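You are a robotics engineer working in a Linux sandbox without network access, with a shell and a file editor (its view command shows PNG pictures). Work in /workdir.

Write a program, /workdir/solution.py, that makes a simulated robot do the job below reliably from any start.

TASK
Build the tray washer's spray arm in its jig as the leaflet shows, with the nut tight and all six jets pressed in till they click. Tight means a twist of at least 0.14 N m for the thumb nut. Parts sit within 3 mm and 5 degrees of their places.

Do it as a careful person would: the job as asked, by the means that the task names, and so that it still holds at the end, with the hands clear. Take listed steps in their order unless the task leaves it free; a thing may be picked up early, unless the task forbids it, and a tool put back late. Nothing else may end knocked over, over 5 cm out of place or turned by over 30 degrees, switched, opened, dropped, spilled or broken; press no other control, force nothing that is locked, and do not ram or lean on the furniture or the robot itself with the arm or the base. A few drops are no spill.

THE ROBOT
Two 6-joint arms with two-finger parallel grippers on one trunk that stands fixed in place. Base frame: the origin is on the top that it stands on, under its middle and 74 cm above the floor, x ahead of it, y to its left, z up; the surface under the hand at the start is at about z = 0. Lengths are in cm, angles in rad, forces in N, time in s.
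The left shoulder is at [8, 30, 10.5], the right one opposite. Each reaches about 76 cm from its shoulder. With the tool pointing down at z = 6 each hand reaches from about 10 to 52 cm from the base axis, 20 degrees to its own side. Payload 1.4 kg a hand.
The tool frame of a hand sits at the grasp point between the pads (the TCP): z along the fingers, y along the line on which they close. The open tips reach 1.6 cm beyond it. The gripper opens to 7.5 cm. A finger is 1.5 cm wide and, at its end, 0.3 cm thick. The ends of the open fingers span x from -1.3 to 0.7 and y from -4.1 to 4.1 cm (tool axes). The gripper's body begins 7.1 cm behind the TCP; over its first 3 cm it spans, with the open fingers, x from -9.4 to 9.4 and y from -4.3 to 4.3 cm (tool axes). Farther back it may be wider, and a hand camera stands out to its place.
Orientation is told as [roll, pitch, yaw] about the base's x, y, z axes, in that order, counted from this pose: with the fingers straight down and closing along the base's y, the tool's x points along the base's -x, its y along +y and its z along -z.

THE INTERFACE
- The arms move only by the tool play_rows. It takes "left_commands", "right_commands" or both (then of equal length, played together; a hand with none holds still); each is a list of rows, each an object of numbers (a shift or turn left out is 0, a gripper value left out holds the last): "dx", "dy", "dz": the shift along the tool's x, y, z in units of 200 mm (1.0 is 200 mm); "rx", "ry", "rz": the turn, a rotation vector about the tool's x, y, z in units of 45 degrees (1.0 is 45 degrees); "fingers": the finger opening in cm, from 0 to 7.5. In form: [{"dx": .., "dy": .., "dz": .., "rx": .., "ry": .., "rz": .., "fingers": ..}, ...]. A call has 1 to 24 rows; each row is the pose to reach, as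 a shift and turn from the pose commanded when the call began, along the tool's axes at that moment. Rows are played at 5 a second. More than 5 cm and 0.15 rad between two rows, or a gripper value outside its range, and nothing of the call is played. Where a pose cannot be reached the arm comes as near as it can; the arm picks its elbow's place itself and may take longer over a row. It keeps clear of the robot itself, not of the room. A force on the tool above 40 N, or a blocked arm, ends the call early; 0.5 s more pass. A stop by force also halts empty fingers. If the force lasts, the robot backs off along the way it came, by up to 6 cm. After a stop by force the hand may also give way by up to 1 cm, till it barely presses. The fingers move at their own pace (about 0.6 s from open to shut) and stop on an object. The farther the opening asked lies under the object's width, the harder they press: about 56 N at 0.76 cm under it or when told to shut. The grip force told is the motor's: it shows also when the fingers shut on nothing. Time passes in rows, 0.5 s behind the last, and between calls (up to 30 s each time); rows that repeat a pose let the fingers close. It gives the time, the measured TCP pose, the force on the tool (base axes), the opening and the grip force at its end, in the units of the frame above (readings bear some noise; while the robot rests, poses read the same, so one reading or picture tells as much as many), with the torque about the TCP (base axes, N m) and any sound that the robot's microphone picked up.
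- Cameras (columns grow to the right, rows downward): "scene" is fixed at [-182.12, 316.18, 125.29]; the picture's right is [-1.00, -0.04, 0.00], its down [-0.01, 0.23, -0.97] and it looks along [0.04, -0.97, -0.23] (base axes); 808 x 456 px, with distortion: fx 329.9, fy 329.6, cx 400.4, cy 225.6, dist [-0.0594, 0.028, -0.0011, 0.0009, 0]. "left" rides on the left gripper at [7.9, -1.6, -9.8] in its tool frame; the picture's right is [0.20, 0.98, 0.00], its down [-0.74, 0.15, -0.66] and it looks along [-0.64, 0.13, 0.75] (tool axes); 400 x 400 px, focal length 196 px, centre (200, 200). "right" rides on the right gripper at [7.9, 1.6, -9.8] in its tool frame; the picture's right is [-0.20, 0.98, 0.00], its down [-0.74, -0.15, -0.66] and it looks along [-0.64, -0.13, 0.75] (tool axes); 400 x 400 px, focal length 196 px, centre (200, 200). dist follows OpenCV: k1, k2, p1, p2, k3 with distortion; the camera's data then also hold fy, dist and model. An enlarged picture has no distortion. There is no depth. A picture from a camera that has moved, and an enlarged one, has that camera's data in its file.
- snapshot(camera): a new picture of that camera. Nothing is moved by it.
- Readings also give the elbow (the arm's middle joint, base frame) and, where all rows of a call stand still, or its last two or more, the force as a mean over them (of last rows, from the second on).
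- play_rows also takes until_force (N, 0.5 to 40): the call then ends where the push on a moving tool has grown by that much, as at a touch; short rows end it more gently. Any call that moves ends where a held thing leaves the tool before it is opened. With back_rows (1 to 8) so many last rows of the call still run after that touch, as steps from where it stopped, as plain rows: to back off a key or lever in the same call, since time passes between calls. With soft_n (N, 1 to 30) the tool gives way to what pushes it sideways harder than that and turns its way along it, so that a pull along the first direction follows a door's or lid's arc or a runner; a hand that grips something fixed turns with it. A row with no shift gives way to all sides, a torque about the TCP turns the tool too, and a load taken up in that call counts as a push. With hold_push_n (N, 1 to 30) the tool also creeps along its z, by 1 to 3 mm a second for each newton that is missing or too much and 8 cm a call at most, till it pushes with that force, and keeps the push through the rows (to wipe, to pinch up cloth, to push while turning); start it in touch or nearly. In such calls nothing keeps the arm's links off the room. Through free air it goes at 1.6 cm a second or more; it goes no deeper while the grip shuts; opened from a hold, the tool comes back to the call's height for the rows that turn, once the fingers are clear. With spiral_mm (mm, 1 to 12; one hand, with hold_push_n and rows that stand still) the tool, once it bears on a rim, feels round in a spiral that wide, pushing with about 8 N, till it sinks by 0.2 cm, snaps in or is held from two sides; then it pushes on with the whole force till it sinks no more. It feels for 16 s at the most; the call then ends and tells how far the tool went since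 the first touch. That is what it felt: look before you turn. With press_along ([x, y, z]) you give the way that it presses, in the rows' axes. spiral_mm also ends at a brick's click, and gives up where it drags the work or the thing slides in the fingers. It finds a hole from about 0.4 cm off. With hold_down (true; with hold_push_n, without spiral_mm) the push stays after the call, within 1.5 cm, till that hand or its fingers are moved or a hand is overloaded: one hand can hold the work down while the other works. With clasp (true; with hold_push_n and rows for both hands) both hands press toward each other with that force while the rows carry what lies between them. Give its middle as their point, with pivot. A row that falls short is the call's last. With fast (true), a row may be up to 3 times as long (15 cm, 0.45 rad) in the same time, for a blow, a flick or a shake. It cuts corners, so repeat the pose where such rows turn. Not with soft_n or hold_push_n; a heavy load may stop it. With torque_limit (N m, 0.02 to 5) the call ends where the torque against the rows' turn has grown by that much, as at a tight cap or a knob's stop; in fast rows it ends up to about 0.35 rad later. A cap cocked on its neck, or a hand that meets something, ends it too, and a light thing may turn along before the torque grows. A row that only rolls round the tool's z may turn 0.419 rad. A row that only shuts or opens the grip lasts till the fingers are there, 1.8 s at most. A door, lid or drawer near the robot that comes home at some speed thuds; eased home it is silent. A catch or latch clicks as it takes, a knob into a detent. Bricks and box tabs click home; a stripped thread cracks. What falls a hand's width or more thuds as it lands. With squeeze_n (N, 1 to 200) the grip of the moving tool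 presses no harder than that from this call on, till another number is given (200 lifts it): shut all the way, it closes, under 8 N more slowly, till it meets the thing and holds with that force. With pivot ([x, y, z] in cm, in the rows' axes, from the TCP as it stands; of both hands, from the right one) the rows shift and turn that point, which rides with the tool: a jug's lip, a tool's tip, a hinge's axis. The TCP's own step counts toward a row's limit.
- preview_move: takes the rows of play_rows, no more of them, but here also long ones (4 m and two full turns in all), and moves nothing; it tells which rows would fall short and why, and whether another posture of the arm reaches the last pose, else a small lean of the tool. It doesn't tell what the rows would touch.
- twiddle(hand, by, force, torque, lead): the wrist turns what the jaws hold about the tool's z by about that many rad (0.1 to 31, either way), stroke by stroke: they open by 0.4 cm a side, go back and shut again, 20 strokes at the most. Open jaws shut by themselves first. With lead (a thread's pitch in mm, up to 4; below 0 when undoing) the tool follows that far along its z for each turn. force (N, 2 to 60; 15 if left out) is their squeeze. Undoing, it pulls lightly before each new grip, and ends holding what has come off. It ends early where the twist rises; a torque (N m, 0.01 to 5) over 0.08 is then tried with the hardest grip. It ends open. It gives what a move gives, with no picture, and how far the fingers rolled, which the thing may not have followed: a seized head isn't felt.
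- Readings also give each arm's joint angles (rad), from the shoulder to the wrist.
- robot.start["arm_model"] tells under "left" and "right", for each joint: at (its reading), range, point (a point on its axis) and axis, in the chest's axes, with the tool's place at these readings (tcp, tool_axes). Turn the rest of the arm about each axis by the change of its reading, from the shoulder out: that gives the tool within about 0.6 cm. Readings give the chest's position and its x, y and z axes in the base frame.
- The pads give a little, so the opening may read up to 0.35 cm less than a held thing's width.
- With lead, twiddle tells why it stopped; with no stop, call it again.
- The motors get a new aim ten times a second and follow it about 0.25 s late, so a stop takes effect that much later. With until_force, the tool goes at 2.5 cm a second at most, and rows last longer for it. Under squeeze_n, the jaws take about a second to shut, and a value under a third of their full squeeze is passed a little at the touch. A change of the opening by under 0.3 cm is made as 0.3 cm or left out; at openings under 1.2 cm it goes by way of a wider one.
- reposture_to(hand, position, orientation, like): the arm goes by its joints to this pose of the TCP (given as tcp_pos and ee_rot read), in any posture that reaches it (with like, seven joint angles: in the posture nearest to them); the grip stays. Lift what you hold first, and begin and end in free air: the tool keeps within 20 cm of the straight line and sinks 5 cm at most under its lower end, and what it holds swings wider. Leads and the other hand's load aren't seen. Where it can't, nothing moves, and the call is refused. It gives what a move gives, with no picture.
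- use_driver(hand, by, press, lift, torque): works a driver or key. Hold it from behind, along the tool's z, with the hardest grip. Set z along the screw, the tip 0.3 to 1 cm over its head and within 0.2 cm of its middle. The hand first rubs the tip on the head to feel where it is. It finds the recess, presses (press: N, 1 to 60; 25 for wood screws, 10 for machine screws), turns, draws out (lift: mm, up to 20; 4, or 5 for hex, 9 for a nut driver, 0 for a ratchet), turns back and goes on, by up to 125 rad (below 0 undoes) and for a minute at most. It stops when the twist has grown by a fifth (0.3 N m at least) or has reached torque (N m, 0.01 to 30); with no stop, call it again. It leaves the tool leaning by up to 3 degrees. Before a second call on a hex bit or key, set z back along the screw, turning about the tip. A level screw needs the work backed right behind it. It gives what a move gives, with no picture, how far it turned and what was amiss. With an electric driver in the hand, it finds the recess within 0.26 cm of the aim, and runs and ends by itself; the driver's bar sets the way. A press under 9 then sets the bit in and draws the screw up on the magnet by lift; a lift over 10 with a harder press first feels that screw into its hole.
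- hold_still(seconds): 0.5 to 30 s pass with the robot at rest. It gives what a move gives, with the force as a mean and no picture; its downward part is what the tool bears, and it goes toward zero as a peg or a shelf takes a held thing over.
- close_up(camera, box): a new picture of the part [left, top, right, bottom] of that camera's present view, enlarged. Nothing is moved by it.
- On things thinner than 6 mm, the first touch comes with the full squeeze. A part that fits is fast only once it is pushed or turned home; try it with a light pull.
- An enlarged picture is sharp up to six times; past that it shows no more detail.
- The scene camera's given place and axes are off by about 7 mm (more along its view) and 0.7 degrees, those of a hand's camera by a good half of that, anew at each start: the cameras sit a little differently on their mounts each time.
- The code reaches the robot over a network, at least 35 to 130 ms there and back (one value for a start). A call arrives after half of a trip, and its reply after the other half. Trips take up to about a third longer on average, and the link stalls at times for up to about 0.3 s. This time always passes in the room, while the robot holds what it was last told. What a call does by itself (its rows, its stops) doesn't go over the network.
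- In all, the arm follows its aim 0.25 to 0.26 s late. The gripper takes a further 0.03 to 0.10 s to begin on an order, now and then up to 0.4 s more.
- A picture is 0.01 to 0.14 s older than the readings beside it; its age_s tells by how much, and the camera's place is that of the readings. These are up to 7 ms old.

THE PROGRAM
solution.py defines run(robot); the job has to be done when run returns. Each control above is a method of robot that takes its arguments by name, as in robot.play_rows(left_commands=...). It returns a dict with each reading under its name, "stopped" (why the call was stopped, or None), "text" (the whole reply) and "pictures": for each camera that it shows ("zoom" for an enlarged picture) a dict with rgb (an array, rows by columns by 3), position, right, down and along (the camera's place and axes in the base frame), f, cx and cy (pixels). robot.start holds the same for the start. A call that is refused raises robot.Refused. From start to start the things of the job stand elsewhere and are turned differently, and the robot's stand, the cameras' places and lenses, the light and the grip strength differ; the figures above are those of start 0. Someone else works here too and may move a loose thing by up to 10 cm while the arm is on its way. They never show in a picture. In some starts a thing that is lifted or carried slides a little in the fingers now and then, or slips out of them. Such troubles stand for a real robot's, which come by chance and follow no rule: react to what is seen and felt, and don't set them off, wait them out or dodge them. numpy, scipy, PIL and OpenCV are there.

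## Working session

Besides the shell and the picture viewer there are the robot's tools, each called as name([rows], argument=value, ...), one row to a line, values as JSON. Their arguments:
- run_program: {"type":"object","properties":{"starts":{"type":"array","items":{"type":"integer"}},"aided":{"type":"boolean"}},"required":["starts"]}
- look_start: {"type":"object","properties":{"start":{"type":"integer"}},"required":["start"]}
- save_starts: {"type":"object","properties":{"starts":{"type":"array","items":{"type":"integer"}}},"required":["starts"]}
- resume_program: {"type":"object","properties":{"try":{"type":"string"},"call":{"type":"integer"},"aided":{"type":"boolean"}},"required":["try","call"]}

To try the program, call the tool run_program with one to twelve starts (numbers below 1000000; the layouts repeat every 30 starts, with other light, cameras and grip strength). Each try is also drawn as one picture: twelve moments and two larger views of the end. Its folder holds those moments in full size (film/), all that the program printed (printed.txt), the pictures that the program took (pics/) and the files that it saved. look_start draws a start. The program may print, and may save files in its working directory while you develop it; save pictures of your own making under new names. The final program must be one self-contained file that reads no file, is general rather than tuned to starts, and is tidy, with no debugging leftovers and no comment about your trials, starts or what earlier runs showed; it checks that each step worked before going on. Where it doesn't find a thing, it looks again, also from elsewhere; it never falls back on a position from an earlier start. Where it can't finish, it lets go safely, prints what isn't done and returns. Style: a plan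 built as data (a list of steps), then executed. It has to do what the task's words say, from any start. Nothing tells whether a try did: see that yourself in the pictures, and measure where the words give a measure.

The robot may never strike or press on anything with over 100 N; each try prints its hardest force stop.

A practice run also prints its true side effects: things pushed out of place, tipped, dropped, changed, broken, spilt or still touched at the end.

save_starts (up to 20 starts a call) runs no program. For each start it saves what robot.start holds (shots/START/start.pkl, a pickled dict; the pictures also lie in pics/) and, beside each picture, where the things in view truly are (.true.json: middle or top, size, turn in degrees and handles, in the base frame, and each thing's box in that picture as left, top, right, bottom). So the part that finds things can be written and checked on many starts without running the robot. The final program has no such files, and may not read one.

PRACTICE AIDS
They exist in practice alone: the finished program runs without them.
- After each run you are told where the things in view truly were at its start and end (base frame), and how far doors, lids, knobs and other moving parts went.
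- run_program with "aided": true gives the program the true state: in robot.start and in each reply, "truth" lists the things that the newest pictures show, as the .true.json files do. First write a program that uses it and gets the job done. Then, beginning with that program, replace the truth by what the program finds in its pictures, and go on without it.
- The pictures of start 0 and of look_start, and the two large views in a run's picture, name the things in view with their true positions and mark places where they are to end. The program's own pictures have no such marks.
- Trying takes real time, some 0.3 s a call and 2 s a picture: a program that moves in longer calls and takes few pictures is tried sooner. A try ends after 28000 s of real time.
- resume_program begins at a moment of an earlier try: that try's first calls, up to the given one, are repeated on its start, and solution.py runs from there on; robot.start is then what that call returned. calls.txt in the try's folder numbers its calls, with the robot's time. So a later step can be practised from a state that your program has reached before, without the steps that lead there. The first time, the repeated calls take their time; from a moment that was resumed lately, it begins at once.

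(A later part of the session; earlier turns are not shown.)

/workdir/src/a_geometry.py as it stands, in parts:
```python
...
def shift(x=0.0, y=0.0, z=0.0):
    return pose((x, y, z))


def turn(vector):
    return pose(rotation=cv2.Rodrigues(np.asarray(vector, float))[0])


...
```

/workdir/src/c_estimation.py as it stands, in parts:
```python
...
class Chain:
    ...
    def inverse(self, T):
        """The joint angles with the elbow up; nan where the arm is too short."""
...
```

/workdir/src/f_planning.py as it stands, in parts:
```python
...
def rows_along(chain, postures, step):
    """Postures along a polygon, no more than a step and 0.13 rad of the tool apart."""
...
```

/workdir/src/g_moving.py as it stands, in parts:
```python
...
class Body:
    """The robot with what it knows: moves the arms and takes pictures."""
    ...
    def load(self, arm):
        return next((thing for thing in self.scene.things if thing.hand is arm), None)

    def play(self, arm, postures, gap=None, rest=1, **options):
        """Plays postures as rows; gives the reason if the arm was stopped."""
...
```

```bash
cd /workdir && cat src/f_planning.py src/g_moving.py
```

```text
# ------------------------------------------------------------------------------------------------
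# Grasps, seats, and the choice among them
# ------------------------------------------------------------------------------------------------

DOWN = turn(Y * PI)
PAD = np.array([-0.05, 0, TIP - 0.55])          # the point of the pads that a grasp aims with
LIFT = 3.5                                      # the straight way down to a grasp and up from it

# tool and held are the tool's poses in the thing's frame before and after the fingers shut; with
# a final grasp the thing can be fitted, the others only serve to lay it somewhere else.
Grasp = collections.namedtuple("Grasp", "tool held width cost final")


def make_grasp(kind, x, z, yaw, lean, width, cost=0.0, final=False, askew=0.0, lowest=0.25):
    """A grasp of a lying thing at (x, 0, z); a lean above 0 lifts the camera, one below lowers it."""
    hand = DOWN @ turn(Y * lean) @ pose(-PAD)
    ends = carry(hand, [(FINGER[0, 1], 0, TIP), (FINGER[0, 2], 0, TIP)])
    centre = inv(resting(kind, 0, 0, 0)) @ shift(x, 0, max(z, lowest - ends[:, 2].min()))
    tool, held = (centre @ turn(Z * (yaw + by)) @ hand for by in (askew, 0))
    return Grasp(tool, held, width, cost + 1.5 * lean ** 2 + 3 * abs(askew), final)


@functools.lru_cache(maxsize=None)
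def grasps(kind):
    make, found = functools.partial(make_grasp, kind), []
    leans, both = (0, -0.2, 0.2, -0.4, 0.4, -0.6, -0.75), (0, PI)
    if kind in ("axle", "ring", "nut"):
        z, width = {"axle": (3.4, 1.6), "ring": (0.6, 3.2), "nut": (1.1, 2.94)}[kind]
        for yaw, lean in itertools.product(np.arange(24) * PI / 12, leans):
            found.append(make(0, z, yaw, lean, width, final=abs(lean) < (0.1 if kind == "nut" else 0.5)))
    elif kind == "tube":
        for x, yaw, lean in itertools.product((0, -2.5, 2.5, -5, 5, -8, 8), both, leans[:5]):
            found.append(make(x, 1.3, yaw, lean, TUBE_SIDE, abs(x) / 3, abs(x) < 6))
    elif kind == "stopper":
        for yaw, lean in itertools.product(both, leans):
            if yaw and abs(lean) < 0.5:
                found.append(make(-0.95 - 0.5 * max(-lean, 0), 0.94, yaw, lean, 2.56, final=True))
            for askew in (0, -0.4, 0.4):
                found.append(make(0.8, 0.94, yaw, lean, 1.91, 0.2, askew=askew))
                found.append(make(-0.8, 0.94, yaw, lean, 2.56, 0.5, askew=askew))
            found.append(make(0.9, 0.94, yaw + PI / 2, lean, 4.8, 0.8))
    else:
        size = JETS[kind]
        radius, length = size["radius"], size["length"] + JET_HEIGHT
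        for yaw, lean in [(PI, -0.55), (PI, -0.65), (PI, -0.73), (0, 0.5), (0, 0.6)]:
            found.append(make(0.3, radius, yaw, lean, 2 * radius, 2.2 - 4 * abs(lean), True))
        for yaw, lean in itertools.product(both, leans):
            for askew, z in ((0, radius), (0, radius + 0.35), (-0.4, radius), (0.4, radius)):
                found.append(make(0.05, z, yaw, lean, 2 * radius, 2 * (z - radius), askew=askew))
            found.append(make(1.2 - length / 2, radius, yaw + PI / 2, lean, length, 1.0))
    return found


class Seat:
    """Where a part ends: its pose on a base, about the axis of a pivot, and how it gets there.

    The part may be turned about its z by any of the turns.  way is the direction of the push in
    the part's frame, travel its length from where the part is still clear; the aim is checked for
    the last time at aim before the end."""

    def __init__(self, base, place, turns, way, travel, aim=None, pivot=None):
        self.base, self.pivot, self.place, self.turns = base, pivot or base, place, turns
        self.way, self.travel, self.aim = way, travel, travel if aim is None else aim

    def pose(self, angle, before=0.0):
        frame = pose(self.pivot.pose[:3, 3], self.base.pose[:3, :3])
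        return frame @ self.place @ turn(Z * angle) @ pose(-before * self.way)

    @property
    def direction(self):
        return self.pose(0)[:3, :3] @ self.way


def seats_for(scene, kind):
    """The seats of a kind of part that are still free."""
    jig, axle, tube = (scene.one(name) for name in ("jig", "axle", "tube"))
    any_turn = np.arange(24) * PI / 12
    if kind == "axle":
        seats = [Seat(jig, shift(z=PLATE), np.arange(4) * PI / 2, -Z, 1.0)]
    elif kind == "ring":
        seats = [Seat(jig, shift(z=1.38), any_turn, -Z, 5.42, 3.87, axle)]
    elif kind == "tube":
        seats = [Seat(jig, shift(z=SEAT - PLATE), (0, PI), -Z, 4.2, 2.65, axle)]
    elif kind == "nut":
        seats = [Seat(jig, shift(z=5.25), any_turn, -Z, 1.55, pivot=axle)]
    elif kind == "stopper":
        seats = [Seat(tube, turn(Z * end) @ shift(-TUBE_END, 0, TUBE_SIDE / 2), (0,), X, PLUG)
                 for end in (0, PI)]
    else:
        seats = [Seat(tube, shift(x, 0, TUBE_SIDE), any_turn, -Z, JETS[kind]["length"])
                 for x in HOLES[kind]]
    taken = [thing.pose[:3, 3] for thing in scene.every(kind) if thing.seat]
    return [seat for seat in seats if all(norm(seat.pose(0)[:3, 3] - spot) > 2.5 for spot in taken)]


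Move = collections.namedtuple("Move", "cost arm grasp spot")


class Planner:
    """Chooses the hand and the grasp for a part, and where to lay it down if none leads home."""

    def __init__(self, scene):
        self.scene = scene

    def rate(self, arm, tools, gaps, retreats, but, quick=False):
        """The cost of bringing the tool to each pose from that pose plus a retreat; inf if it fails."""
        away = tools.copy()
        away[:, :3, 3] += retreats
        joints, joints_away = arm.joints_for(tools), arm.joints_for(away)
        room = np.minimum(arm.chain.room(joints), arm.chain.room(joints_away))
        costs = np.where(room > 0.04, 2 * ramp(room, 0.35, 0) ** 2, np.inf)
        chosen = np.flatnonzero(np.isfinite(costs) & (not quick))
        for some in np.array_split(chosen, 1 + len(chosen) // 200) if len(chosen) else ():
            gap = np.broadcast_to(gaps, len(tools))[some]
            checks = [(joints, gap + 0.8), (joints, gap), ((joints + joints_away) / 2, gap + 0.8),
                      (joints_away, gap + 0.8)]
            table, things = np.min([self.scene.clearance(arm, q[some], g, but=but)
                                    for q, g in checks], axis=0)
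            costs[some] += np.where((table > 0.1) & (things > 0.03),
                                    3 * ramp(things, 0.7, 0) ** 2, np.inf)
        return costs

    def at_places(self, arm, thing, places, chosen, after=False, quick=False):
        """The costs of taking or laying down a thing, for each of the places and grasps."""
        tools = places[:, None] @ np.array([g.held if after else g.tool for g in chosen])
        gaps = np.tile([g.width for g in chosen], len(places))
        costs = self.rate(arm, tools.reshape(-1, 4, 4), gaps, LIFT * Z, [thing], quick)
        return costs.reshape(len(places), -1)

    def at_seat(self, arm, thing, seat, holds, widths):
        """The costs of fitting a thing, for each of the seat's turns and each hold."""
        tools = np.array([seat.pose(angle) for angle in seat.turns])[:, None] @ holds
        retreat = -seat.direction * (seat.travel + 0.6)
        costs = self.rate(arm, tools.reshape(-1, 4, 4), np.tile(widths, len(tools)), retreat, [thing])
        return costs.reshape(len(tools), -1)

    def free_spots(self, thing):
        """Places on the table to lay a thing down, and a cost for how crowded each is."""
        points = GRID[::7, ::7][cv2.erode(self.scene.table.astype(np.uint8),
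                                          np.ones((31, 31)))[::7, ::7] > 0].astype(float)
        points = points[(points[:, 0] > 12) & (points[:, 0] < 52)]
        yaws = np.arange(12) * PI / 6 if thing.kind in RESTING or thing.kind == "tube" else [0]
        places = np.array([resting(thing.kind, x, y, yaw) for x, y, _ in points for yaw in yaws])
        outline = thing.shape.points[::1 + len(thing.shape.points) // 25]
        outline = (outline @ places[:, :3, :3].transpose(0, 2, 1) + places[:, None, :3, 3])
        room = np.min([other.shape.distance(carry(inv(other.pose), outline.reshape(-1, 3)))
                       for other in self.scene.things if other is not thing], axis=0)
        room = room.reshape(len(places), -1).min(1)
        return places[room > 2], 1.5 * ramp(room[room > 2], 6, 2)

    def plan(self, thing, seats, detour=True):
        """The best Move toward one of the seats; without seats, toward any free spot."""
        table, arms = grasps(thing.kind), self.scene.arms
        own = np.array([g.cost for g in table])
        final = np.flatnonzero([g.final for g in table])
        take, home = {}, {arm: np.full(len(table), np.inf) for arm in arms}
        for arm in arms:
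            take[arm] = own + self.at_places(arm, thing, thing.pose[None], table)[0]
            for seat in seats:
                costs = self.at_seat(arm, thing, seat, np.array([table[i].held for i in final]),
                                     [table[i].width for i in final])
                home[arm][final] = np.minimum(home[arm][final], costs.min(0))
        direct = min((Move((take[a] + home[a]).min(), a, table[(take[a] + home[a]).argmin()], None)
                      for a in arms), key=lambda move: move.cost)
        say("# plan", thing.kind, thing.middle, "take", [take[a].min() for a in arms], "home",
            [home[a].min() for a in arms], "direct", direct.cost)
        if direct.cost < 3.5 or (np.isfinite(direct.cost) and not detour):
            return direct
        best = min(direct, self.detour(thing, take, {a: home[a] + own for a in arms}),
                   key=lambda move: move.cost)
        return best if np.isfinite(best.cost) else None

    def detour(self, thing, take, home):
        """The best Move to a spot on the table, given the costs of each grasp here and at home."""
        table, arms = grasps(thing.kind), self.scene.arms
        places, crowding = self.free_spots(thing)

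        def legs(costs, some, after, quick):
            rows = [(np.full(len(some), np.inf), None, None)]
            for arm in arms:
                chosen = [i for i in np.argsort(costs[arm])[:16] if np.isfinite(costs[arm][i])]
                if chosen:
                    there = self.at_places(arm, thing, places[some], [table[i] for i in chosen],
                                           after, quick)
                    rows += [(costs[arm][i] + there[:, k], arm, table[i]) for k, i in enumerate(chosen)]
            costs = np.array([row[0] for row in rows])
            return costs.min(0), [rows[k][1:] for k in costs.argmin(0)]

        def totals(some, quick):
            (first, ways), (second, _) = legs(take, some, True, quick), legs(home, some, False, quick)
            nearer = 20 + 0.2 * norm(places[some, :2, 3] - (25, 0), axis=1)
            return first + np.minimum(second, nearer) + crowding[some] + 2, ways

        rough, best = totals(np.arange(len(places)), True)[0], Move(np.inf, None, None, None)
        order = np.argsort(rough)[:min(240, np.isfinite(rough).sum())]
        for some in np.split(order, range(24, len(order), 24)) if len(order) else ():
            if rough[some[0]] > best.cost - 0.5:
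                break
            costs, ways = totals(some, False)
            k = costs.argmin()
            best = min(best, Move(costs[k], *ways[k], places[some[k]]), key=lambda move: move.cost)
        return best

    def viewpoint(self, thing, arms):
        """The arm, and the pose of its tool, that give a good look at a thing."""
        options = list(itertools.product(np.arange(16) * PI / 8, (0, 0.3, -0.3, -0.6), (7, 10, 15)))
        tools = np.array([pose(thing.middle) @ turn(Z * yaw) @ DOWN @ turn(Y * lean)
                          @ shift(-1.5, 0, -distance) for yaw, lean, distance in options])
        found, outline = [], carry(thing.pose, thing.shape.points[::1 + len(thing.shape.points) // 40])
        for arm in arms:
            joints = arm.joints_for(tools)
            usable = np.flatnonzero(arm.chain.room(joints) > 0.05)
            if not len(usable):
                continue
            room = np.min(self.scene.clearance(arm, joints[usable], 6.0), axis=0)
            for k in usable[room > 1.5]:
                eye = (tools[k] @ arm.mount.value)[:3, 3]
                hidden = sum(other.shape.hides(carry(inv(other.pose), outline),
                                               carry(inv(other.pose), eye), -0.05).mean()
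                             for other in self.scene.things if other is not thing
                             and norm(other.middle - thing.middle) < other.shape.radius + 8)
                steep = unit(eye - thing.middle)[2]
                found.append((0.15 * options[k][2] + 4 * abs(steep - 0.9) + 6 * hidden
                              + 0.2 * abs(joints[k] - arm.joints).max(), arm, tools[k]))
        return min(found, key=lambda entry: entry[0], default=(0, None, None))[1:]

    def route(self, arm, goal, gap, load):
        """Postures that lead from the present one to a goal with room all round; None if none do."""
        start, rng = arm.joints, np.random.default_rng(0)
        ends = np.min(self.scene.clearance(arm, np.array([start, goal]), gap, load), axis=0)

        def judge(vias):
            path = rows_along(arm.chain, [start, *vias, goal], 2.5)
            if arm.chain.room(np.array(vias)).min() < min(0.0, arm.chain.room(start)):
                return np.inf, vias
            room = np.min(self.scene.clearance(arm, path, gap, load), axis=0)
            steps = np.arange(len(path))
            wanted = np.minimum(3, np.minimum(ends[0] + 0.8 * (steps + 1), ends[1] + 0.8 * steps[::-1]))
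            lack = np.maximum(wanted - room, 0)
            return 0.1 * len(path) + np.sum(lack ** 2) + 100 * (room < 0.4 * wanted - 0.1).any(), vias

        raised = np.eye(6)[1]
        options = [[start - a * raised, goal - b * raised]
                   for a, b in ((0, 0), (0.2, 0), (0, 0.2), (0.2, 0.2), (0.45, 0.45))]
        best = judge(options[0])
        if best[0] > 0.1 * len(rows_along(arm.chain, [start, goal], 2.5)) + 0.2:
            tucked = [np.r_[q[0], -0.2, 1.8, 1.2, PI / 2, q[5]] for q in (start, goal)]
            options.append([options[3][0], *tucked, options[3][1]])
            best = min(map(judge, options), key=lambda entry: entry[0])
        for attempt in range(150):
            if best[0] < (8 if attempt < 30 else 100):
                break
            vias = best[1] if len(best[1]) > 2 else [best[1][0], sum(best[1]) / 2, best[1][1]]
            shaken = [q + rng.normal(0, 0.25, 6) * (rng.random() < 0.5) for q in vias]
            best = min(best, judge(shaken), key=lambda entry: entry[0])
        say("# route", round(best[0], 1), attempt, len(best[1]), ends)
        return rows_along(arm.chain, [start, *best[1], goal], 3.5) if best[0] < 100 else None


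def rows_along(chain, postures, step):
    """Postures along a polygon, no more than a step and 0.13 rad of the tool apart."""
    rows = []
    for a, b in zip(postures, postures[1:]):
        tools = chain.forward(np.linspace(a, b, 9))
        shifts = norm(np.diff(tools[:, :3, 3], axis=0), axis=1)
        turns = norm(np.diff(tools[:, :3, :3], axis=0), axis=(1, 2)) / np.sqrt(2)
        count = int(np.ceil(8 * max(shifts.max() / step, turns.max() / 0.125) - 1e-6))
        rows += list(np.linspace(a, b, count + 1)[1:])
    return np.array(rows or [postures[-1]])


# ------------------------------------------------------------------------------------------------
# Moving and looking
# ------------------------------------------------------------------------------------------------

class Trouble(Exception):
    """An attempt has failed; the job may go on with another one."""


# Poses of the survey: reach, bearing (inward from the arm's foot), height, lean of the tool.
SURVEY = [(20, -0.3, 15, 0), (20, 0.3, 15, 0), (20, 0.85, 15, 0), (20, 1.35, 15, 0),
          (26, 1.1, 22, -0.4), (26, 0.55, 22, -0.4), (26, 0, 22, -0.4), (26, -0.55, 22, -0.4),
          (26, -1.1, 22, -0.4), (20, -1.4, 15, 0), (20, -0.85, 15, 0)]
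PARKED = SURVEY[-1]


class Body:
    """The robot with what it knows: moves the arms and takes pictures."""

    def __init__(self, robot):
        self.robot, self.scene = robot, Scene(robot.start)
        self.planner, self.arms = Planner(self.scene), self.scene.arms
        self.heard = ""

    def call(self, control, **arguments):
        reply = getattr(self.robot, control)(**arguments)
        if "left_tcp_pos" in reply:
            for arm in self.arms:
                arm.note(reply)
                arm.wander(arm.joints)
        self.heard += reply["text"]
        return reply

    def load(self, arm):
        return next((thing for thing in self.scene.things if thing.hand is arm), None)

    def play(self, arm, postures, gap=None, rest=1, **options):
        """Plays postures as rows; gives the reason if the arm was stopped."""
        poses, origin = list(arm.chain.forward(np.array(postures))), arm.chain.forward(arm.joints)
        poses += poses[-1:] * rest
        for first in range(0, len(poses), 22):
            steps = [six(inv(origin) @ T) / np.repeat([20, PI / 4], 3) for T in poses[first:first + 22]]
            rows = [dict(zip(("dx", "dy", "dz", "rx", "ry", "rz"), step.tolist())) for step in steps]
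            if gap is not None:
                rows = [dict(row, fingers=float(np.clip(gap, 0, 7.5))) for row in rows]
            stopped = self.call("play_rows", **{arm.name + "_commands": rows}, **options)["stopped"]
            if stopped:
                return stopped
            origin = poses[first:first + 22][-1]
        return None

    def set_fingers(self, arm, gap, **options):
        self.play(arm, [arm.joints], gap, rest=2, **options)

    def step_to(self, arm, target, stride=1.5, **options):
        """One straight move of the tool toward a true pose."""
        here = arm.pose
        way = six(inv(here) @ target)
        count = int(max(norm(way[:3]) / stride, norm(way[3:]) / 0.1)) + 1
        postures = arm.joints_for(np.array([between(here, target, (k + 1) / count)
                                            for k in range(count)]))
        if arm.chain.room(postures).min() < -0.3:
            raise Trouble("a pose is out of reach")
        play, base = arm.play, arm.joints[0]
        for posture in postures:
            if abs(posture[0] - base - play) > 0.0006:
                play = -np.sign(posture[0] - base - play) * arm.PLAY
            base = posture[0] = posture[0] - play
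        return self.play(arm, postures, **options)

    def glide(self, arm, target, within=0.1, rounds=5, **options):
        """Moves the tool straight to a true pose, and makes up for where it falls short."""
        for _ in range(rounds):
            miss = six(inv(arm.pose) @ target)
            if norm(miss[:3]) < within and norm(miss[3:]) < 0.005 + within / 10:
                break
            stopped = self.step_to(arm, target, **options)
            if stopped:
                return stopped
        return None

    def travel(self, arm, target, gap=None, within=0.4):
        """Takes the tool to a true pose round all that is in the way, the other arm parked."""
        self.park(next(other for other in self.arms if other is not arm))
        self.swing_to(arm, arm.joints_for(target), gap)
        if self.glide(arm, target, within, rounds=2):
            raise Trouble("the arm has met something")

    def swing_to(self, arm, goal, gap=None):
        path = self.planner.route(arm, goal, max(arm.gap, gap or 0), self.load(arm))
        if path is None:
            raise Trouble("there is no free way for the arm")
        if self.play(arm, path, gap):
            raise Trouble("the arm was stopped on its way")

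    def survey_posture(self, arm, reach, bearing, height, lean):
        return arm.chain.inverse(shift(*arm.foot[:2, 3], height) @ turn(-Z * arm.side * bearing)
                                 @ shift(reach) @ DOWN @ turn(Y * lean))

    def park(self, arm):
        goal = self.survey_posture(arm, *PARKED)
        if abs(goal - arm.joints).max() > 0.2:
            self.swing_to(arm, goal)

    def snap(self, arm):
        return Picture(arm, self.call("snapshot", camera=arm.name)["pictures"][arm.name])

    def zoom(self, arm, points, border=0.8):
        """An enlarged picture of some points in the base frame, with a border round them."""
        view = arm.view
        points = carry(inv(arm.pose @ arm.mount.value), points)
        pixels = view.project(points)
        low, high = pixels.min(0), pixels.max(0)
        size = np.clip(max(high - low) + 2 * border * view.f / max(points[:, 2].mean(), 5),
                       view.size / 5.5, view.size)
        corner = np.clip((low + high - size) / 2, 0, view.size - size)
        box = [int(value) for value in (*corner, *(corner.astype(int) + int(size)))]
        return Picture(arm, self.call("close_up", camera=arm.name, box=box)["pictures"]["zoom"])

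    def calibrate_camera(self, arm):
        """Finds where a camera truly sits from its view of the fingers at two openings."""
        for gap in (3.0, 7.5):
            self.set_fingers(arm, gap)
            self.set_fingers(arm, gap)
            ends = carry(arm.pose, [(0, side * gap / 2, z) for side in (-1, 1) for z in (TIP, -4)])
            self.scene.measure_fingers(self.zoom(arm, ends, 1.2))

    def survey(self):
        """Looks over the whole table with both hands, and finds what is not known yet."""
        scene, pictures = self.scene, []
        first = scene.table is None
        for arm in self.arms:
            if not first:
                self.park(next(other for other in self.arms if other is not arm))
            for number, place in enumerate(SURVEY):
                goal = self.survey_posture(arm, *place)
                if first:
                    self.play(arm, rows_along(arm.chain, [arm.joints, goal], 4), 7.5)
                else:
                    self.swing_to(arm, goal, 7.5)
                if first and number == 0:
                    self.calibrate_camera(arm)
                pictures.append(self.snap(arm))
        if first:
            pictures += [arm.view for arm in self.arms]
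            calibrate_joints(scene.belief, self.arms, pictures)
            scene.find_large(pictures)
            for arm, foot in zip(self.arms, scene.every("foot")):
                foot.value = shift(*arm.stand.value[:2, 3])
            scene.find_small(pictures, scene.missing())
        else:
            scene.review(pictures)
```

```bash
cd /workdir && cat solution.py dev/lib.py dev/dry.py dev/tsurvey.py dev/logger.py dev/mont.py; ls runs /tmp/*.py /tmp/*.pkl
```

```text
import numpy as np, pickle
from scipy.spatial.transform import Rotation as Rot
R0=np.diag([-1.,1,-1])
def rpy(r,p,y): return Rot.from_euler('xyz',[r,p,y]).as_matrix()@R0
class Hand:
    def __init__(s,robot,h):
        s.robot=robot; s.h=h; s.last=robot.start
        s.p,s.R=s.meas()
    def meas(s): return np.array(s.last[s.h+'_tcp_pos']), rpy(*s.last[s.h+'_ee_rot'])
    def go(s,p,R=None,fingers=None,step=4.0,rstep=0.13,hold=0,**kw):
        p=np.array(p,float); R=s.R if R is None else R
        d=s.R.T@(p-s.p); rv=Rot.from_matrix(s.R.T@R).as_rotvec()
        n=max(1,int(np.ceil(max(np.linalg.norm(d)/step,np.linalg.norm(rv)/rstep))))
        if n+hold>24:
            s.go(s.p+(p-s.p)/2,s.R@Rot.from_rotvec(rv/2).as_matrix(),fingers,step,rstep,**kw)
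            return s.go(p,R,fingers,step,rstep,hold,**kw)
        rows=[]
        for i in list(range(1,n+1))+[n]*hold:
            a=d*i/n/20; b=rv*i/n/(np.pi/4)
            row=dict(zip(('dx','dy','dz','rx','ry','rz'),map(float,np.r_[a,b])))
            if fingers is not None: row['fingers']=fingers
            rows.append(row)
        s.last=s.robot.play_rows(**{s.h+'_commands':rows},**kw)
        s.p,s.R=p,R
        return s.last
class Logged:
    """dev only: records every reply"""
    def __init__(s,robot):
        s._r=robot; s.start=robot.start; s.Refused=robot.Refused; s.log=[('start',{},s._strip(robot.start))]
    def _strip(s,r):
        return r
    def __getattr__(s,n):
        def f(**kw):
            r=getattr(s._r,n)(**kw); s.log.append((n,kw,s._strip(r))); return r
        return f
    def save(s):
        pickle.dump(s.log,open('log.pkl','wb'))
def run(robot):
    robot=Logged(robot)
    L,R=Hand(robot,'left'),Hand(robot,'right')
    # right gripper in front of left camera
    R.go([28,-6,16],rpy(0,-.25,1.0),fingers=3,hold=2)
    L.go([22,20,20],rpy(0,-.55,-1.15),hold=2)
    robot.snapshot(camera='left')
    for yaw in (0,-1.2,1.4):
        R.go([28,-6,16],rpy(0,-.25,1.0)@Rot.from_rotvec([0,0,yaw]).as_matrix(),hold=2)
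        r=robot.close_up(camera='left',box=[110,110,290,290])
    robot.save()
    import os; print(os.getcwd(), os.path.exists('/workdir/NOTES.md'), os.cpu_count())
import pickle,time,glob,sys,os,json
for f in sorted(glob.glob('/workdir/src/[a-y]_*.py')): exec(compile(open(f).read(),f,'exec'))
say=print if os.environ.get("V") else lambda *a:0
np.set_printoptions(precision=2,suppress=True,linewidth=200)
def draw(p,items,sc=1,gamma=.75):
    im=cv2.resize((255*(p.rgb/255.)**gamma).astype(np.uint8),None,fx=sc,fy=sc,interpolation=cv2.INTER_CUBIC)
    for S,T,bl in items:
        e=Edges(p,S,None,T,bl)
        for u in e.pixels: cv2.circle(im,tuple(np.round((u+0.5)*sc-0.5).astype(int)),0 if sc==1 else 1,(0,255,0),-1)
    return im
def save(ims,cols=1,f='/tmp/m.png',size=None):
    ims=[cv2.resize(i,(size,size*i.shape[0]//i.shape[1]),interpolation=cv2.INTER_AREA) if size else i for i in ims]
    while len(ims)%cols: ims.append(0*ims[0])
    cv2.imwrite(f,np.vstack([np.hstack(ims[i:i+cols]) for i in range(0,len(ims),cols)])[:,:,::-1])
def load(run):
    log=pickle.load(open(run+'/log.pkl','rb')); st=log[0][2]; B=Scene(st); A={a.name:a for a in B.arms}
    P=[Picture(A[h],st['pictures'][h]) for h in A]; Zs=[]; truth={}
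    for n,kw,r in log:
        if 'left_tcp_pos' in r:
            for a in A.values(): a.note(r)
        for t in r.get('truth',[]): truth[(t['name'],tuple(t['centre']))]=t
        if n in('snapshot','close_up'): (P if n=='snapshot' else Zs).append(Picture(A[kw['camera']],list(r['pictures'].values())[0]))
    return B,A,P,Zs,list(truth.values())

NAMES={'spray tube':'tube','end stopper':'stopper','thumb nut':'nut','jet holder':'holder','bearing ring':'ring'}
def compare(S,truth):
    out=[]; used=set()
    for t in truth:
        k=NAMES.get(t['name'],t['name']); k='axle' if 'axle' in k else k; c=S.every(k)
        if not c: out.append('MISSING %s %s'%(k,t['centre'])); continue
        b=min(c,key=lambda x:norm(x.middle-t['centre'])); d=b.middle-t['centre']
        if norm(d)>4: out.append('MISSING %s %s'%(k,t['centre'])); continue
        used.add(b); ax=b.pose[:3,2] if 'jet' in k else -b.pose[:3,0] if k=='stopper' else b.pose[:3,1] if k=='leaflet' else b.pose[:3,0]
        per={'tube':180,'holder':180,'leaflet':180,'axle':90}.get(k,360); e=(np.degrees(np.arctan2(ax[1],ax[0]))-t['yaw']+per/2)%per-per/2
        out.append('%s %.1f,%.1f,%.1f%s'%(k[:4],*d,'' if k in('ring','nut') else '/%.0f'%e))
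    out+=['EXTRA %s %s'%(x.kind,x.middle) for x in S.things if x not in used and x.kind not in('jig','pole','foot')]
    return '; '.join(out)
exec(open('/workdir/dev/lib.py').read())
def gd(th,g):
    T=th.pose@g.tool; return 'lean %.2f w%.1f'%(np.arcsin(T[2,0]),g.width)
for n in sys.argv[1:]:
    S,truth=pickle.load(open(f'/tmp/scene_{n}.pkl','rb'))
    for t in S.things: t.shape=SHAPES[t.kind]
    P=Planner(S); out=[]; t0=time.time()
    for th in S.loose():
        if S.floor(th.middle)>0 and th.kind!='tube':
            tb=grasps(th.kind); take={a:P.at_places(a,th,th.pose[None],tb)[0]+[g.cost for g in tb] for a in S.arms}
            m=P.detour(th,take,take); out.append('clear %.1f'%m.cost); th.value=m.spot if m.spot is not None else shift(30,60,1)@LYING
    for kind in ['axle','ring','tube','nut']+['stopper']*2+['blue jet']*4+['red jet']*2:
        c=[t for t in S.loose() if t.kind==kind]
        if not c: out.append('NO '+kind); continue
        th=c[0]; seats=seats_for(S,kind); s=kind[:4]+' '
        for k in range(4):
            m=P.plan(th,seats)
            if m is None: s+='FAIL%s'%th.middle.round(); break
            s+='%s%.1f'%(m.arm.name[0],m.cost)
            if 'jet' in kind and m.spot is None: s+='(%.2f)'%np.arcsin((th.pose@m.grasp.tool)[2,0])
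            if m.spot is None: break
            s+='>'; th.value=m.spot
        best=(0,seats[0],0)
        if m is not None and m.spot is None:
            best=min(((c.min(),st,st.turns[c.argmin()]) for st in seats for c in [P.at_seat(m.arm,th,st,m.grasp.held[None],[m.grasp.width])]),key=lambda e:e[0])
        th.value=best[1].pose(best[2]); th.seat=best[1]; out.append(s)
    print(n,'%.0fs'%(time.time()-t0),'; '.join(out),flush=True)
exec(open('/workdir/dev/lib.py').read())
def boot(run):
    S,A,P,Zs,truth=load(run); t=time.time()
    for p in P[:2]+Zs[::-1]: S.measure_fingers(p)
    calibrate_joints(S.belief,S.arms,P); t1=time.time(); S.find_large(P); t2=time.time(); S.find_small(P,['yellow','red','blue','white','black'])
    print(run[-8:],'t %.1f %.1f %.1f'%(t1-t,t2-t1,time.time()-t2),*[np.degrees(a.offset.value) for a in S.arms],'jig',six(S.one('jig').pose)[[0,1,5]]); print(compare(S,truth))
    return S,P
if __name__=='__main__':
    for r in sys.argv[1:]:
        S,P=boot(r)
    save([draw(p,[(t.shape,inv(p.camera)@t.pose,S.blockers(p,t.shape,inv(p.camera)@t.pose,[t])) for t in S.things]) for p in [P[i] for i in (3,4,5,6,7,12,15,16,17,18,19,20)]],4)
class Logged:
    """dev only: records every reply"""
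    def __init__(s,robot):
        s._r=robot; s.start=robot.start; s.Refused=robot.Refused; s.log=[('start',{},s._strip(robot.start))]
    def _strip(s,r):
        return r
    def __getattr__(s,n):
        def f(**kw):
            r=getattr(s._r,n)(**kw); s.log.append((n,kw,s._strip(r))); return r
        return f
    def save(s):
        pickle.dump(s.log,open('log.pkl','wb'))
import sys
from PIL import Image, ImageDraw
def mont(files,out,cols=3,size=None):
    ims=[Image.open(f).convert('RGB') for f in files]
    if size: ims=[i.resize((size,int(size*i.height/i.width)),Image.LANCZOS) for i in ims]
    w=max(i.width for i in ims); h=max(i.height for i in ims)
    cols=min(cols,len(ims))
    M=Image.new('RGB',(w*cols,h*((len(ims)+cols-1)//cols)))
    for k,(i,f) in enumerate(zip(ims,files)):
        ImageDraw.Draw(i).text((2,2),f.split('/')[-1][:-4],fill=(255,0,255))
        M.paste(i,(w*(k%cols),h*(k//cols)))
    M.save(out)
if __name__=='__main__':
    mont(sys.argv[3:],'/tmp/m.png',int(sys.argv[1]),int(sys.argv[2]) or None)
/tmp/body.py
/tmp/jigfit.pkl
/tmp/scene_0.pkl
/tmp/scene_1.pkl
/tmp/scene_10.pkl
/tmp/scene_11.pkl
/tmp/scene_12.pkl
/tmp/scene_13.pkl
/tmp/scene_14.pkl
/tmp/scene_2.pkl
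/tmp/scene_3.pkl
/tmp/scene_4.pkl
/tmp/scene_5.pkl
/tmp/scene_6.pkl
/tmp/scene_7.pkl
/tmp/scene_8.pkl
/tmp/scene_9.pkl
/tmp/t1.py
/tmp/t2.py
/tmp/t3.py
/tmp/t4.py
/tmp/t5.py
/tmp/t6.py
/tmp/t7.py

runs:
002_start1
003_start0
004_start0
005_start0
006_start0
006_start5
007_start0
008_start30
009_start0
010_start0
010_start60
011_start0
011_start1
011_start2
011_start3
011_start4
011_start5
011_start6
011_start7
012_start10
012_start11
012_start12
012_start13
012_start14
012_start8
012_start9
013_start5
```

View /workdir/start0/pics/000_left.png

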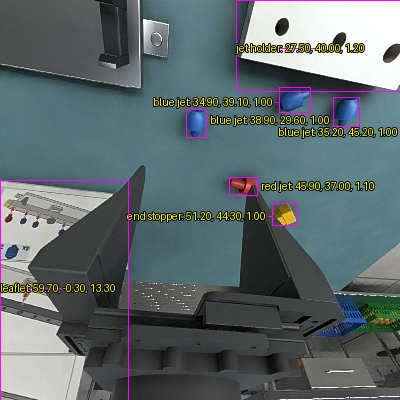

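```bash
cd /workdir && cat > dev/build.py <<'EOF'
"""build.py [extra.py]: concatenates src into solution.py with dev hooks; build.py final: the tidy file."""
import glob,sys,re
src=''.join(open(f).read() for f in sorted(glob.glob('/workdir/src/[a-y]_*.py')))
if sys.argv[1:]==['final']:
    import ast
    lines=src.split('\n'); drop=set()
    for n in ast.walk(ast.parse(src)):
        if isinstance(n,ast.Expr) and isinstance(n.value,ast.Call) and getattr(n.value.func,'id','')in('say','mark'):
            drop|=set(range(n.lineno-1,n.end_lineno))
    src='\n'.join(l for i,l in enumerate(lines) if i not in drop)
else:
    src+='\n\n'+open('/workdir/dev/hooks.py').read()
    for f in sys.argv[1:]: src+='\n\n'+open(f).read()
compile(src,'solution.py','exec')
open('/workdir/solution.py','w').write(src); print(len(src.split('\n')),'lines')
EOF
cat > dev/hooks.py <<'EOF'
import os,pickle,time,sys,traceback
np.set_printoptions(precision=2,suppress=True,linewidth=220)
_D=dict(calls=0,clock=0.0,fits=0,t0=time.time())
def say(*a):
    with open('log.txt','a') as f: print('%d'%_D['calls'],*[('%.2f'%x if isinstance(x,float) else x) for x in a],file=f)
_call=Body.call
def _logged(self,control,**kw):
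    _D['calls']+=1
    r=_call(self,control,**kw); _D['clock']=r.get('clock',_D['clock'])
    if r.get('truth'): _D['truth']=r['truth']
    with open('replies.txt','a') as f: print(_D['calls'],control,{k:(len(v) if 'commands' in k else v) for k,v in kw.items()},r['text'].replace('\n',' | '),file=f)
    return r
Body.call=_logged
EOF
cat > /tmp/x1.py <<'EOF'
def run(robot):
    B=Body(robot); out=[]
    for arm,T in ((B.arms[0],shift(38,25,11)@DOWN),(B.arms[1],shift(40,-20,14)@DOWN@turn(Y*.5))):
        B.play(arm,rows_along(arm.chain,[arm.joints,arm.chain.inverse(T)],3))
        for j in range(6):
            amp=0.003 if j<3 else 0.006
            for d in [3]+[-1]*6+[1]*6+[-3]:
                q0=arm.joints.copy(); B.play(arm,[q0+amp*d*np.eye(6)[j]],rest=1); out.append((arm.name,j,amp*d,arm.joints-q0,arm.force))
    pickle.dump(out,open('dead.pkl','wb'))
EOF
python dev/build.py /tmp/x1.py
```

```text
1575 lines
```

run_program(starts=[0,5])

```text
start 0: the program crashed; ended at 81 s after 85 calls; force stops 0; side effects: none; picture: runs/014_start0/film.png
truly, at the start (base frame, cm): spray tube middle [11.8, 1.8, 1.3], turned 87.0 degrees; end stopper middle [51.2, 44.3, 1.0], turned 132.0 degrees; end stopper middle [38.3, -16.0, 1.0], turned 174.0 degrees; thumb nut middle [44.9, -27.0, 0.8], turned 40.0 degrees; blue jet middle [38.9, 29.6, 1.0], turned -179.0 degrees; blue jet middle [35.2, 45.2, 1.0], turned -163.0 degrees; blue jet middle [34.9, 39.1, 1.0], turned -56.0 degrees; red jet middle [45.9, 37.0, 1.1], turned -100.0 degrees; jet holder middle [27.5, 40.0, 1.2], turned -90.0 degrees; leaflet middle [59.7, -0.3, 13.3], turned -91.0 degrees
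truly, at the end (base frame, cm): spray tube middle [11.8, 1.8, 1.3], turned 87.0 degrees; end stopper middle [51.2, 44.3, 1.0], turned 132.0 degrees; end stopper middle [38.3, -16.0, 1.0], turned 174.0 degrees; thumb nut middle [44.9, -27.0, 0.8], turned 40.0 degrees; blue jet middle [38.9, 29.6, 1.0], turned -179.0 degrees; blue jet middle [35.2, 45.2, 1.0], turned -163.0 degrees; blue jet middle [34.9, 39.1, 1.0], turned -56.0 degrees; red jet middle [45.9, 37.0, 1.1], turned -100.0 degrees; jet holder middle [27.5, 40.0, 1.2], turned -90.0 degrees; leaflet middle [59.7, -0.3, 13.3], turned -91.0 degrees
Traceback (most recent call last):
  File "solution.py", line 1569, in run
    B.play(arm,rows_along(arm.chain,[arm.joints,arm.chain.inverse(T)],3))
               ~~~~~~~~~~^^^^^^^^^^^^^^^^^^^^^^^^^^^^^^^^^^^^^^^^^^^^^^^
  File "solution.py", line 1393, in rows_along
    count = int(np.ceil(8 * max(shifts.max() / step, turns.max() / 0.125) - 1e-6))
ValueError: cannot convert float NaN to integer

start 5: the program crashed; ended at 88 s after 85 calls; force stops 0; side effects: none; picture: runs/014_start5/film.png
truly, at the start (base frame, cm): brass axle middle [37.3, -28.2, 3.4], turned 92.0 degrees; spray tube middle [20.9, -7.3, 1.3], turned -93.0 degrees; end stopper middle [41.4, -17.0, 1.0], turned 18.0 degrees; blue jet middle [45.0, 28.5, 1.0], turned 132.0 degrees; red jet middle [39.8, 27.3, 1.1], turned -110.0 degrees; jet holder middle [27.5, 25.0, 1.2], turned -90.0 degrees; leaflet middle [58.7, -6.5, 13.3], turned -99.0 degrees
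truly, at the end (base frame, cm): brass axle middle [37.3, -28.2, 3.4], turned 92.0 degrees; spray tube middle [20.9, -7.3, 1.3], turned -93.0 degrees; end stopper middle [41.4, -17.0, 1.0], turned 18.0 degrees; blue jet middle [45.0, 28.5, 1.0], turned 132.0 degrees; red jet middle [39.8, 27.3, 1.1], turned -110.0 degrees; jet holder middle [27.5, 25.0, 1.2], turned -90.0 degrees; leaflet middle [58.7, -6.5, 13.3], turned -99.0 degrees
Traceback (most recent call last):
  File "solution.py", line 1569, in run
    B.play(arm,rows_along(arm.chain,[arm.joints,arm.chain.inverse(T)],3))
               ~~~~~~~~~~^^^^^^^^^^^^^^^^^^^^^^^^^^^^^^^^^^^^^^^^^^^^^^^
  File "solution.py", line 1393, in rows_along
    count = int(np.ceil(8 * max(shifts.max() / step, turns.max() / 0.125) - 1e-6))
ValueError: cannot convert float NaN to integer
```

```bash
cd /workdir && sed -i 's/shift(40,-20,14)@DOWN@turn(Y\*.5)/shift(48,-30,14)@DOWN@turn(-Y*.5)/' /tmp/x1.py && python dev/build.py /tmp/x1.py && head -c 1200 runs/014_start0/replies.txt; head -3 runs/014_start0/calls.txt | cut -c1-200
```

```text
1575 lines
1 play_rows {'left_commands': 3} clock: 1.2 | left_tcp_pos: [38.03, 25.03, 10.94] | left_ee_rot: [-0.007, 0.011, 0.0] | left_force: [2.5, 0.0, 0.5] | left_ft_torque: [0.01, 0.0, -0.01] | left_finger_gap: 7.5 | left_finger_force: 0.0 | left_joint angles: [0.133, 0.379, 0.0, 1.436, 1.335, 1.564, 0.131] | left_elbow: [17.71, 28.5, 35.01] | right_tcp_pos: [39.79, -29.65, 12.84] | right_ee_rot: [0.006, 0.017, 0.0] | right_force: [-0.4, 0.1, 0.0] | right_ft_torque: [-0.04, 0.01, -0.01] | right_finger_gap: 7.5 | right_finger_force: 0.0 | right_joint angles: [0.007, 0.452, 0.0, 1.258, 1.449, 1.566, 0.007] | right_elbow: [19.51, -29.91, 34.29] | left joints allow a turn about the tool's z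 of: [2.269, -1.92] | chest position: [0.01, 0.03, 10.5] | chest axes: [[1.0, 0.0, 0.0], [0.0, 1.0, 0.0], [0.0, 0.0, 1.0]]
2 play_rows {'left_commands': 2} clock: 2.2 | left_tcp_pos: [37.86, 24.77, 10.85] | left_ee_rot: [0.0, 0.01, -0.011] | left_force: [2.0, 0.5, 0.4] | left_ft_torque: [-0.03, 0.01, 0.0] | left_finger_gap: 7.5 | left_finger_force: 0.2 | left_joint angles: [0.145, 0.375, 0.0, 1.445, 1.332, 1.569, 0.134] | left_elbow: [17.6, 28.31, 35.1] | right_tcp_pos: [39.79, -29.65, 12.84] | right_ee_rot1 1.2 s play_rows
2 2.2 s play_rows
3 3.1 s play_rows
```

run_program(starts=[0,5])

```text
start 0: the program ran to its end; ended at 163 s after 170 calls; force stops 0; side effects: none; picture: runs/015_start0/film.png
truly, at the start (base frame, cm): spray tube middle [11.8, 1.8, 1.3], turned 87.0 degrees; end stopper middle [51.2, 44.3, 1.0], turned 132.0 degrees; end stopper middle [38.3, -16.0, 1.0], turned 174.0 degrees; thumb nut middle [44.9, -27.0, 0.8], turned 40.0 degrees; blue jet middle [38.9, 29.6, 1.0], turned -179.0 degrees; blue jet middle [35.2, 45.2, 1.0], turned -163.0 degrees; blue jet middle [34.9, 39.1, 1.0], turned -56.0 degrees; red jet middle [45.9, 37.0, 1.1], turned -100.0 degrees; jet holder middle [27.5, 40.0, 1.2], turned -90.0 degrees; leaflet middle [59.7, -0.3, 13.3], turned -91.0 degrees
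truly, at the end (base frame, cm): spray tube middle [11.8, 1.8, 1.3], turned 87.0 degrees; end stopper middle [51.2, 44.3, 1.0], turned 132.0 degrees; thumb nut middle [44.9, -27.0, 0.8], turned 40.0 degrees; blue jet middle [38.9, 29.6, 1.0], turned -179.0 degrees; blue jet middle [35.2, 45.2, 1.0], turned -163.0 degrees; blue jet middle [34.9, 39.1, 1.0], turned -56.0 degrees; red jet middle [45.9, 37.0, 1.1], turned -100.0 degrees; jet holder middle [27.5, 40.0, 1.2], turned -90.0 degrees; leaflet middle [59.7, -0.3, 13.3], turned -91.0 degrees

start 5: the program ran to its end; ended at 176 s after 170 calls; force stops 0; side effects: none; picture: runs/015_start5/film.png
truly, at the start (base frame, cm): brass axle middle [37.3, -28.2, 3.4], turned 92.0 degrees; spray tube middle [20.9, -7.3, 1.3], turned -93.0 degrees; end stopper middle [41.4, -17.0, 1.0], turned 18.0 degrees; blue jet middle [45.0, 28.5, 1.0], turned 132.0 degrees; red jet middle [39.8, 27.3, 1.1], turned -110.0 degrees; jet holder middle [27.5, 25.0, 1.2], turned -90.0 degrees; leaflet middle [58.7, -6.5, 13.3], turned -99.0 degrees
truly, at the end (base frame, cm): spray tube middle [20.9, -7.3, 1.3], turned -93.0 degrees; blue jet middle [45.0, 28.5, 1.0], turned 132.0 degrees; red jet middle [39.8, 27.3, 1.1], turned -110.0 degrees; jet holder middle [27.5, 25.0, 1.2], turned -90.0 degrees; leaflet middle [58.7, -6.5, 13.3], turned -99.0 degrees
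```

```bash
cd /workdir && python -c "
import pickle,numpy as np
np.set_printoptions(precision=1,suppress=True,linewidth=200)
for r in ('015_start0','015_start5'):
    o=pickle.load(open('runs/'+r+'/dead.pkl','rb'))
    for k in range(0,len(o),14):
        s=o[k:k+14]; j=s[0][1]
        print(s[0][0][0],j,np.array([x[3][j] for x in s])*1000,'other',abs(np.delete(np.array([x[3] for x in s]),j,1)).max().round(4))
"
```

```text
l 0 [ 9.9  0.6 -3.2 -1.7 -2.3 -4.6 -1.3  1.1  2.5  1.1  2.8  0.   4.8 -4.1] other 0.0052
l 1 [ 0.5 -0.5 -0.6 -1.8  1.8 -0.9 -7.9  0.8 -1.2  0.2  4.2 -0.4  2.3  0.1] other 0.0037
l 2 [ 5.2  0.9  2.1 -1.9 -8.2 -3.1  1.9 -1.2  2.5  6.8 -1.5  2.8  3.8 -3.8] other 0.0044
l 3 [14.1 -0.6 -0.6 -5.6 -6.8 -8.5 -7.9  2.2  5.5 -1.3  8.5  9.   2.1 -8.1] other 0.0061
l 4 [14.1 -1.8 -4.4 -3.7 -3.5 -5.  -8.9  2.   3.  -0.   9.2  5.   4.  -5.9] other 0.0066
l 5 [ 15.2   0.   -8.9  -3.8   0.   -8.6  -4.7   0.    0.    5.3   6.8   4.   10.9 -10.5] other 0.0043
r 0 [ 3.3 -1.9 -0.8 -3.1 -2.4 -2.4 -3.3  0.8  2.7  2.1  1.3  3.1  3.4 -4.4] other 0.0075
r 1 [ 4.  -0.5 -0.4 -1.4  1.1 -1.  -0.   0.   0.7  0.2 -0.  -0.1  1.3 -1.5] other 0.0084
r 2 [  8.8  -0.   -4.5  -2.9  -2.6  -2.5  -3.2   0.3   0.6   1.4   5.2   1.6   8.  -10.5] other 0.0042
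r 3 [  7.1   4.5   0.   -4.4 -15.8   0.5  -0.7  -2.8   1.2   8.   -1.3   5.3  10.8 -13.1] other 0.0047
r 4 [16.  -0.5 -4.6 -4.8 -3.6 -3.7 -7.2 -0.3  8.5  0.   6.4  6.   2.7 -7.6] other 0.0058
r 5 [12.1  0.  -2.9 -3.7 -6.5 -4.  -8.1 -0.8  8.8  2.4  3.5  4.3  6.3 -9.1] other 0.0037
l 0 [ 7.8 -1.4  0.  -2.1 -2.2 -1.  -1.6  1.   1.4  2.   1.1  2.6  3.2 -4.4] other 0.0049
l 1 [ 2.4 -0.1  0.3  0.9  0.1 -1.4 -2.2 -2.5  0.  -0.   4.4 -1.2  3.  -0.4] other 0.0048
l 2 [ 6.5  0.1 -0.1 -1.  -3.3 -0.9 -8.2 -0.6  8.1  0.5  0.   2.5  4.9 -1.2] other 0.0057
l 3 [12.4  1.5 -4.4  1.6 -9.  -7.6 -7.4 -0.8  0.5 11.6  4.   3.5  5.6 -7.2] other 0.0063
l 4 [  8.1  -0.8  -0.   -3.6  -4.1  -3.  -13.9   2.4   3.    5.    4.2   5.    9.2  -6.9] other 0.0055
l 5 [10.3  0.  -1.3 -4.8 -4.4 -2.9 -7.7  1.7  6.4 -0.3  7.2  0.3  9.1 -8.2] other 0.0033
r 0 [ 4.5 -0.7 -2.1 -2.3 -2.7 -2.7 -2.6  1.1  1.3  3.3  3.2  1.4  3.1 -4.9] other 0.0129
r 1 [ 1.   0.   1.3 -0.2 -1.8  0.3 -0.7  0.  -2.1  0.4  0.5  3.5  0.  -1. ] other 0.0066
r 2 [ 4.8 -2.4  1.3 -0.5  2.6 -9.1  0.3  0.  -0.   0.   9.4 -0.9  4.3 -2.1] other 0.004
r 3 [ 5.8  7.6 -7.2 -5.8 -1.7 -3.6 -5.7 -6.1  6.9  0.1  9.4  1.8  6.9 -3.5] other 0.0089
r 4 [16.7 -0.3 -6.  -3.7 -7.2 -8.   2.1 -2.2  1.4  4.2  6.6  5.4  5.3 -9.9] other 0.0044
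r 5 [14.5  0.  -3.9 -4.7 -6.5 -4.4 -5.3 -0.9  1.5  8.7  1.2  6.9  8.3 -6.8] other 0.0022
```

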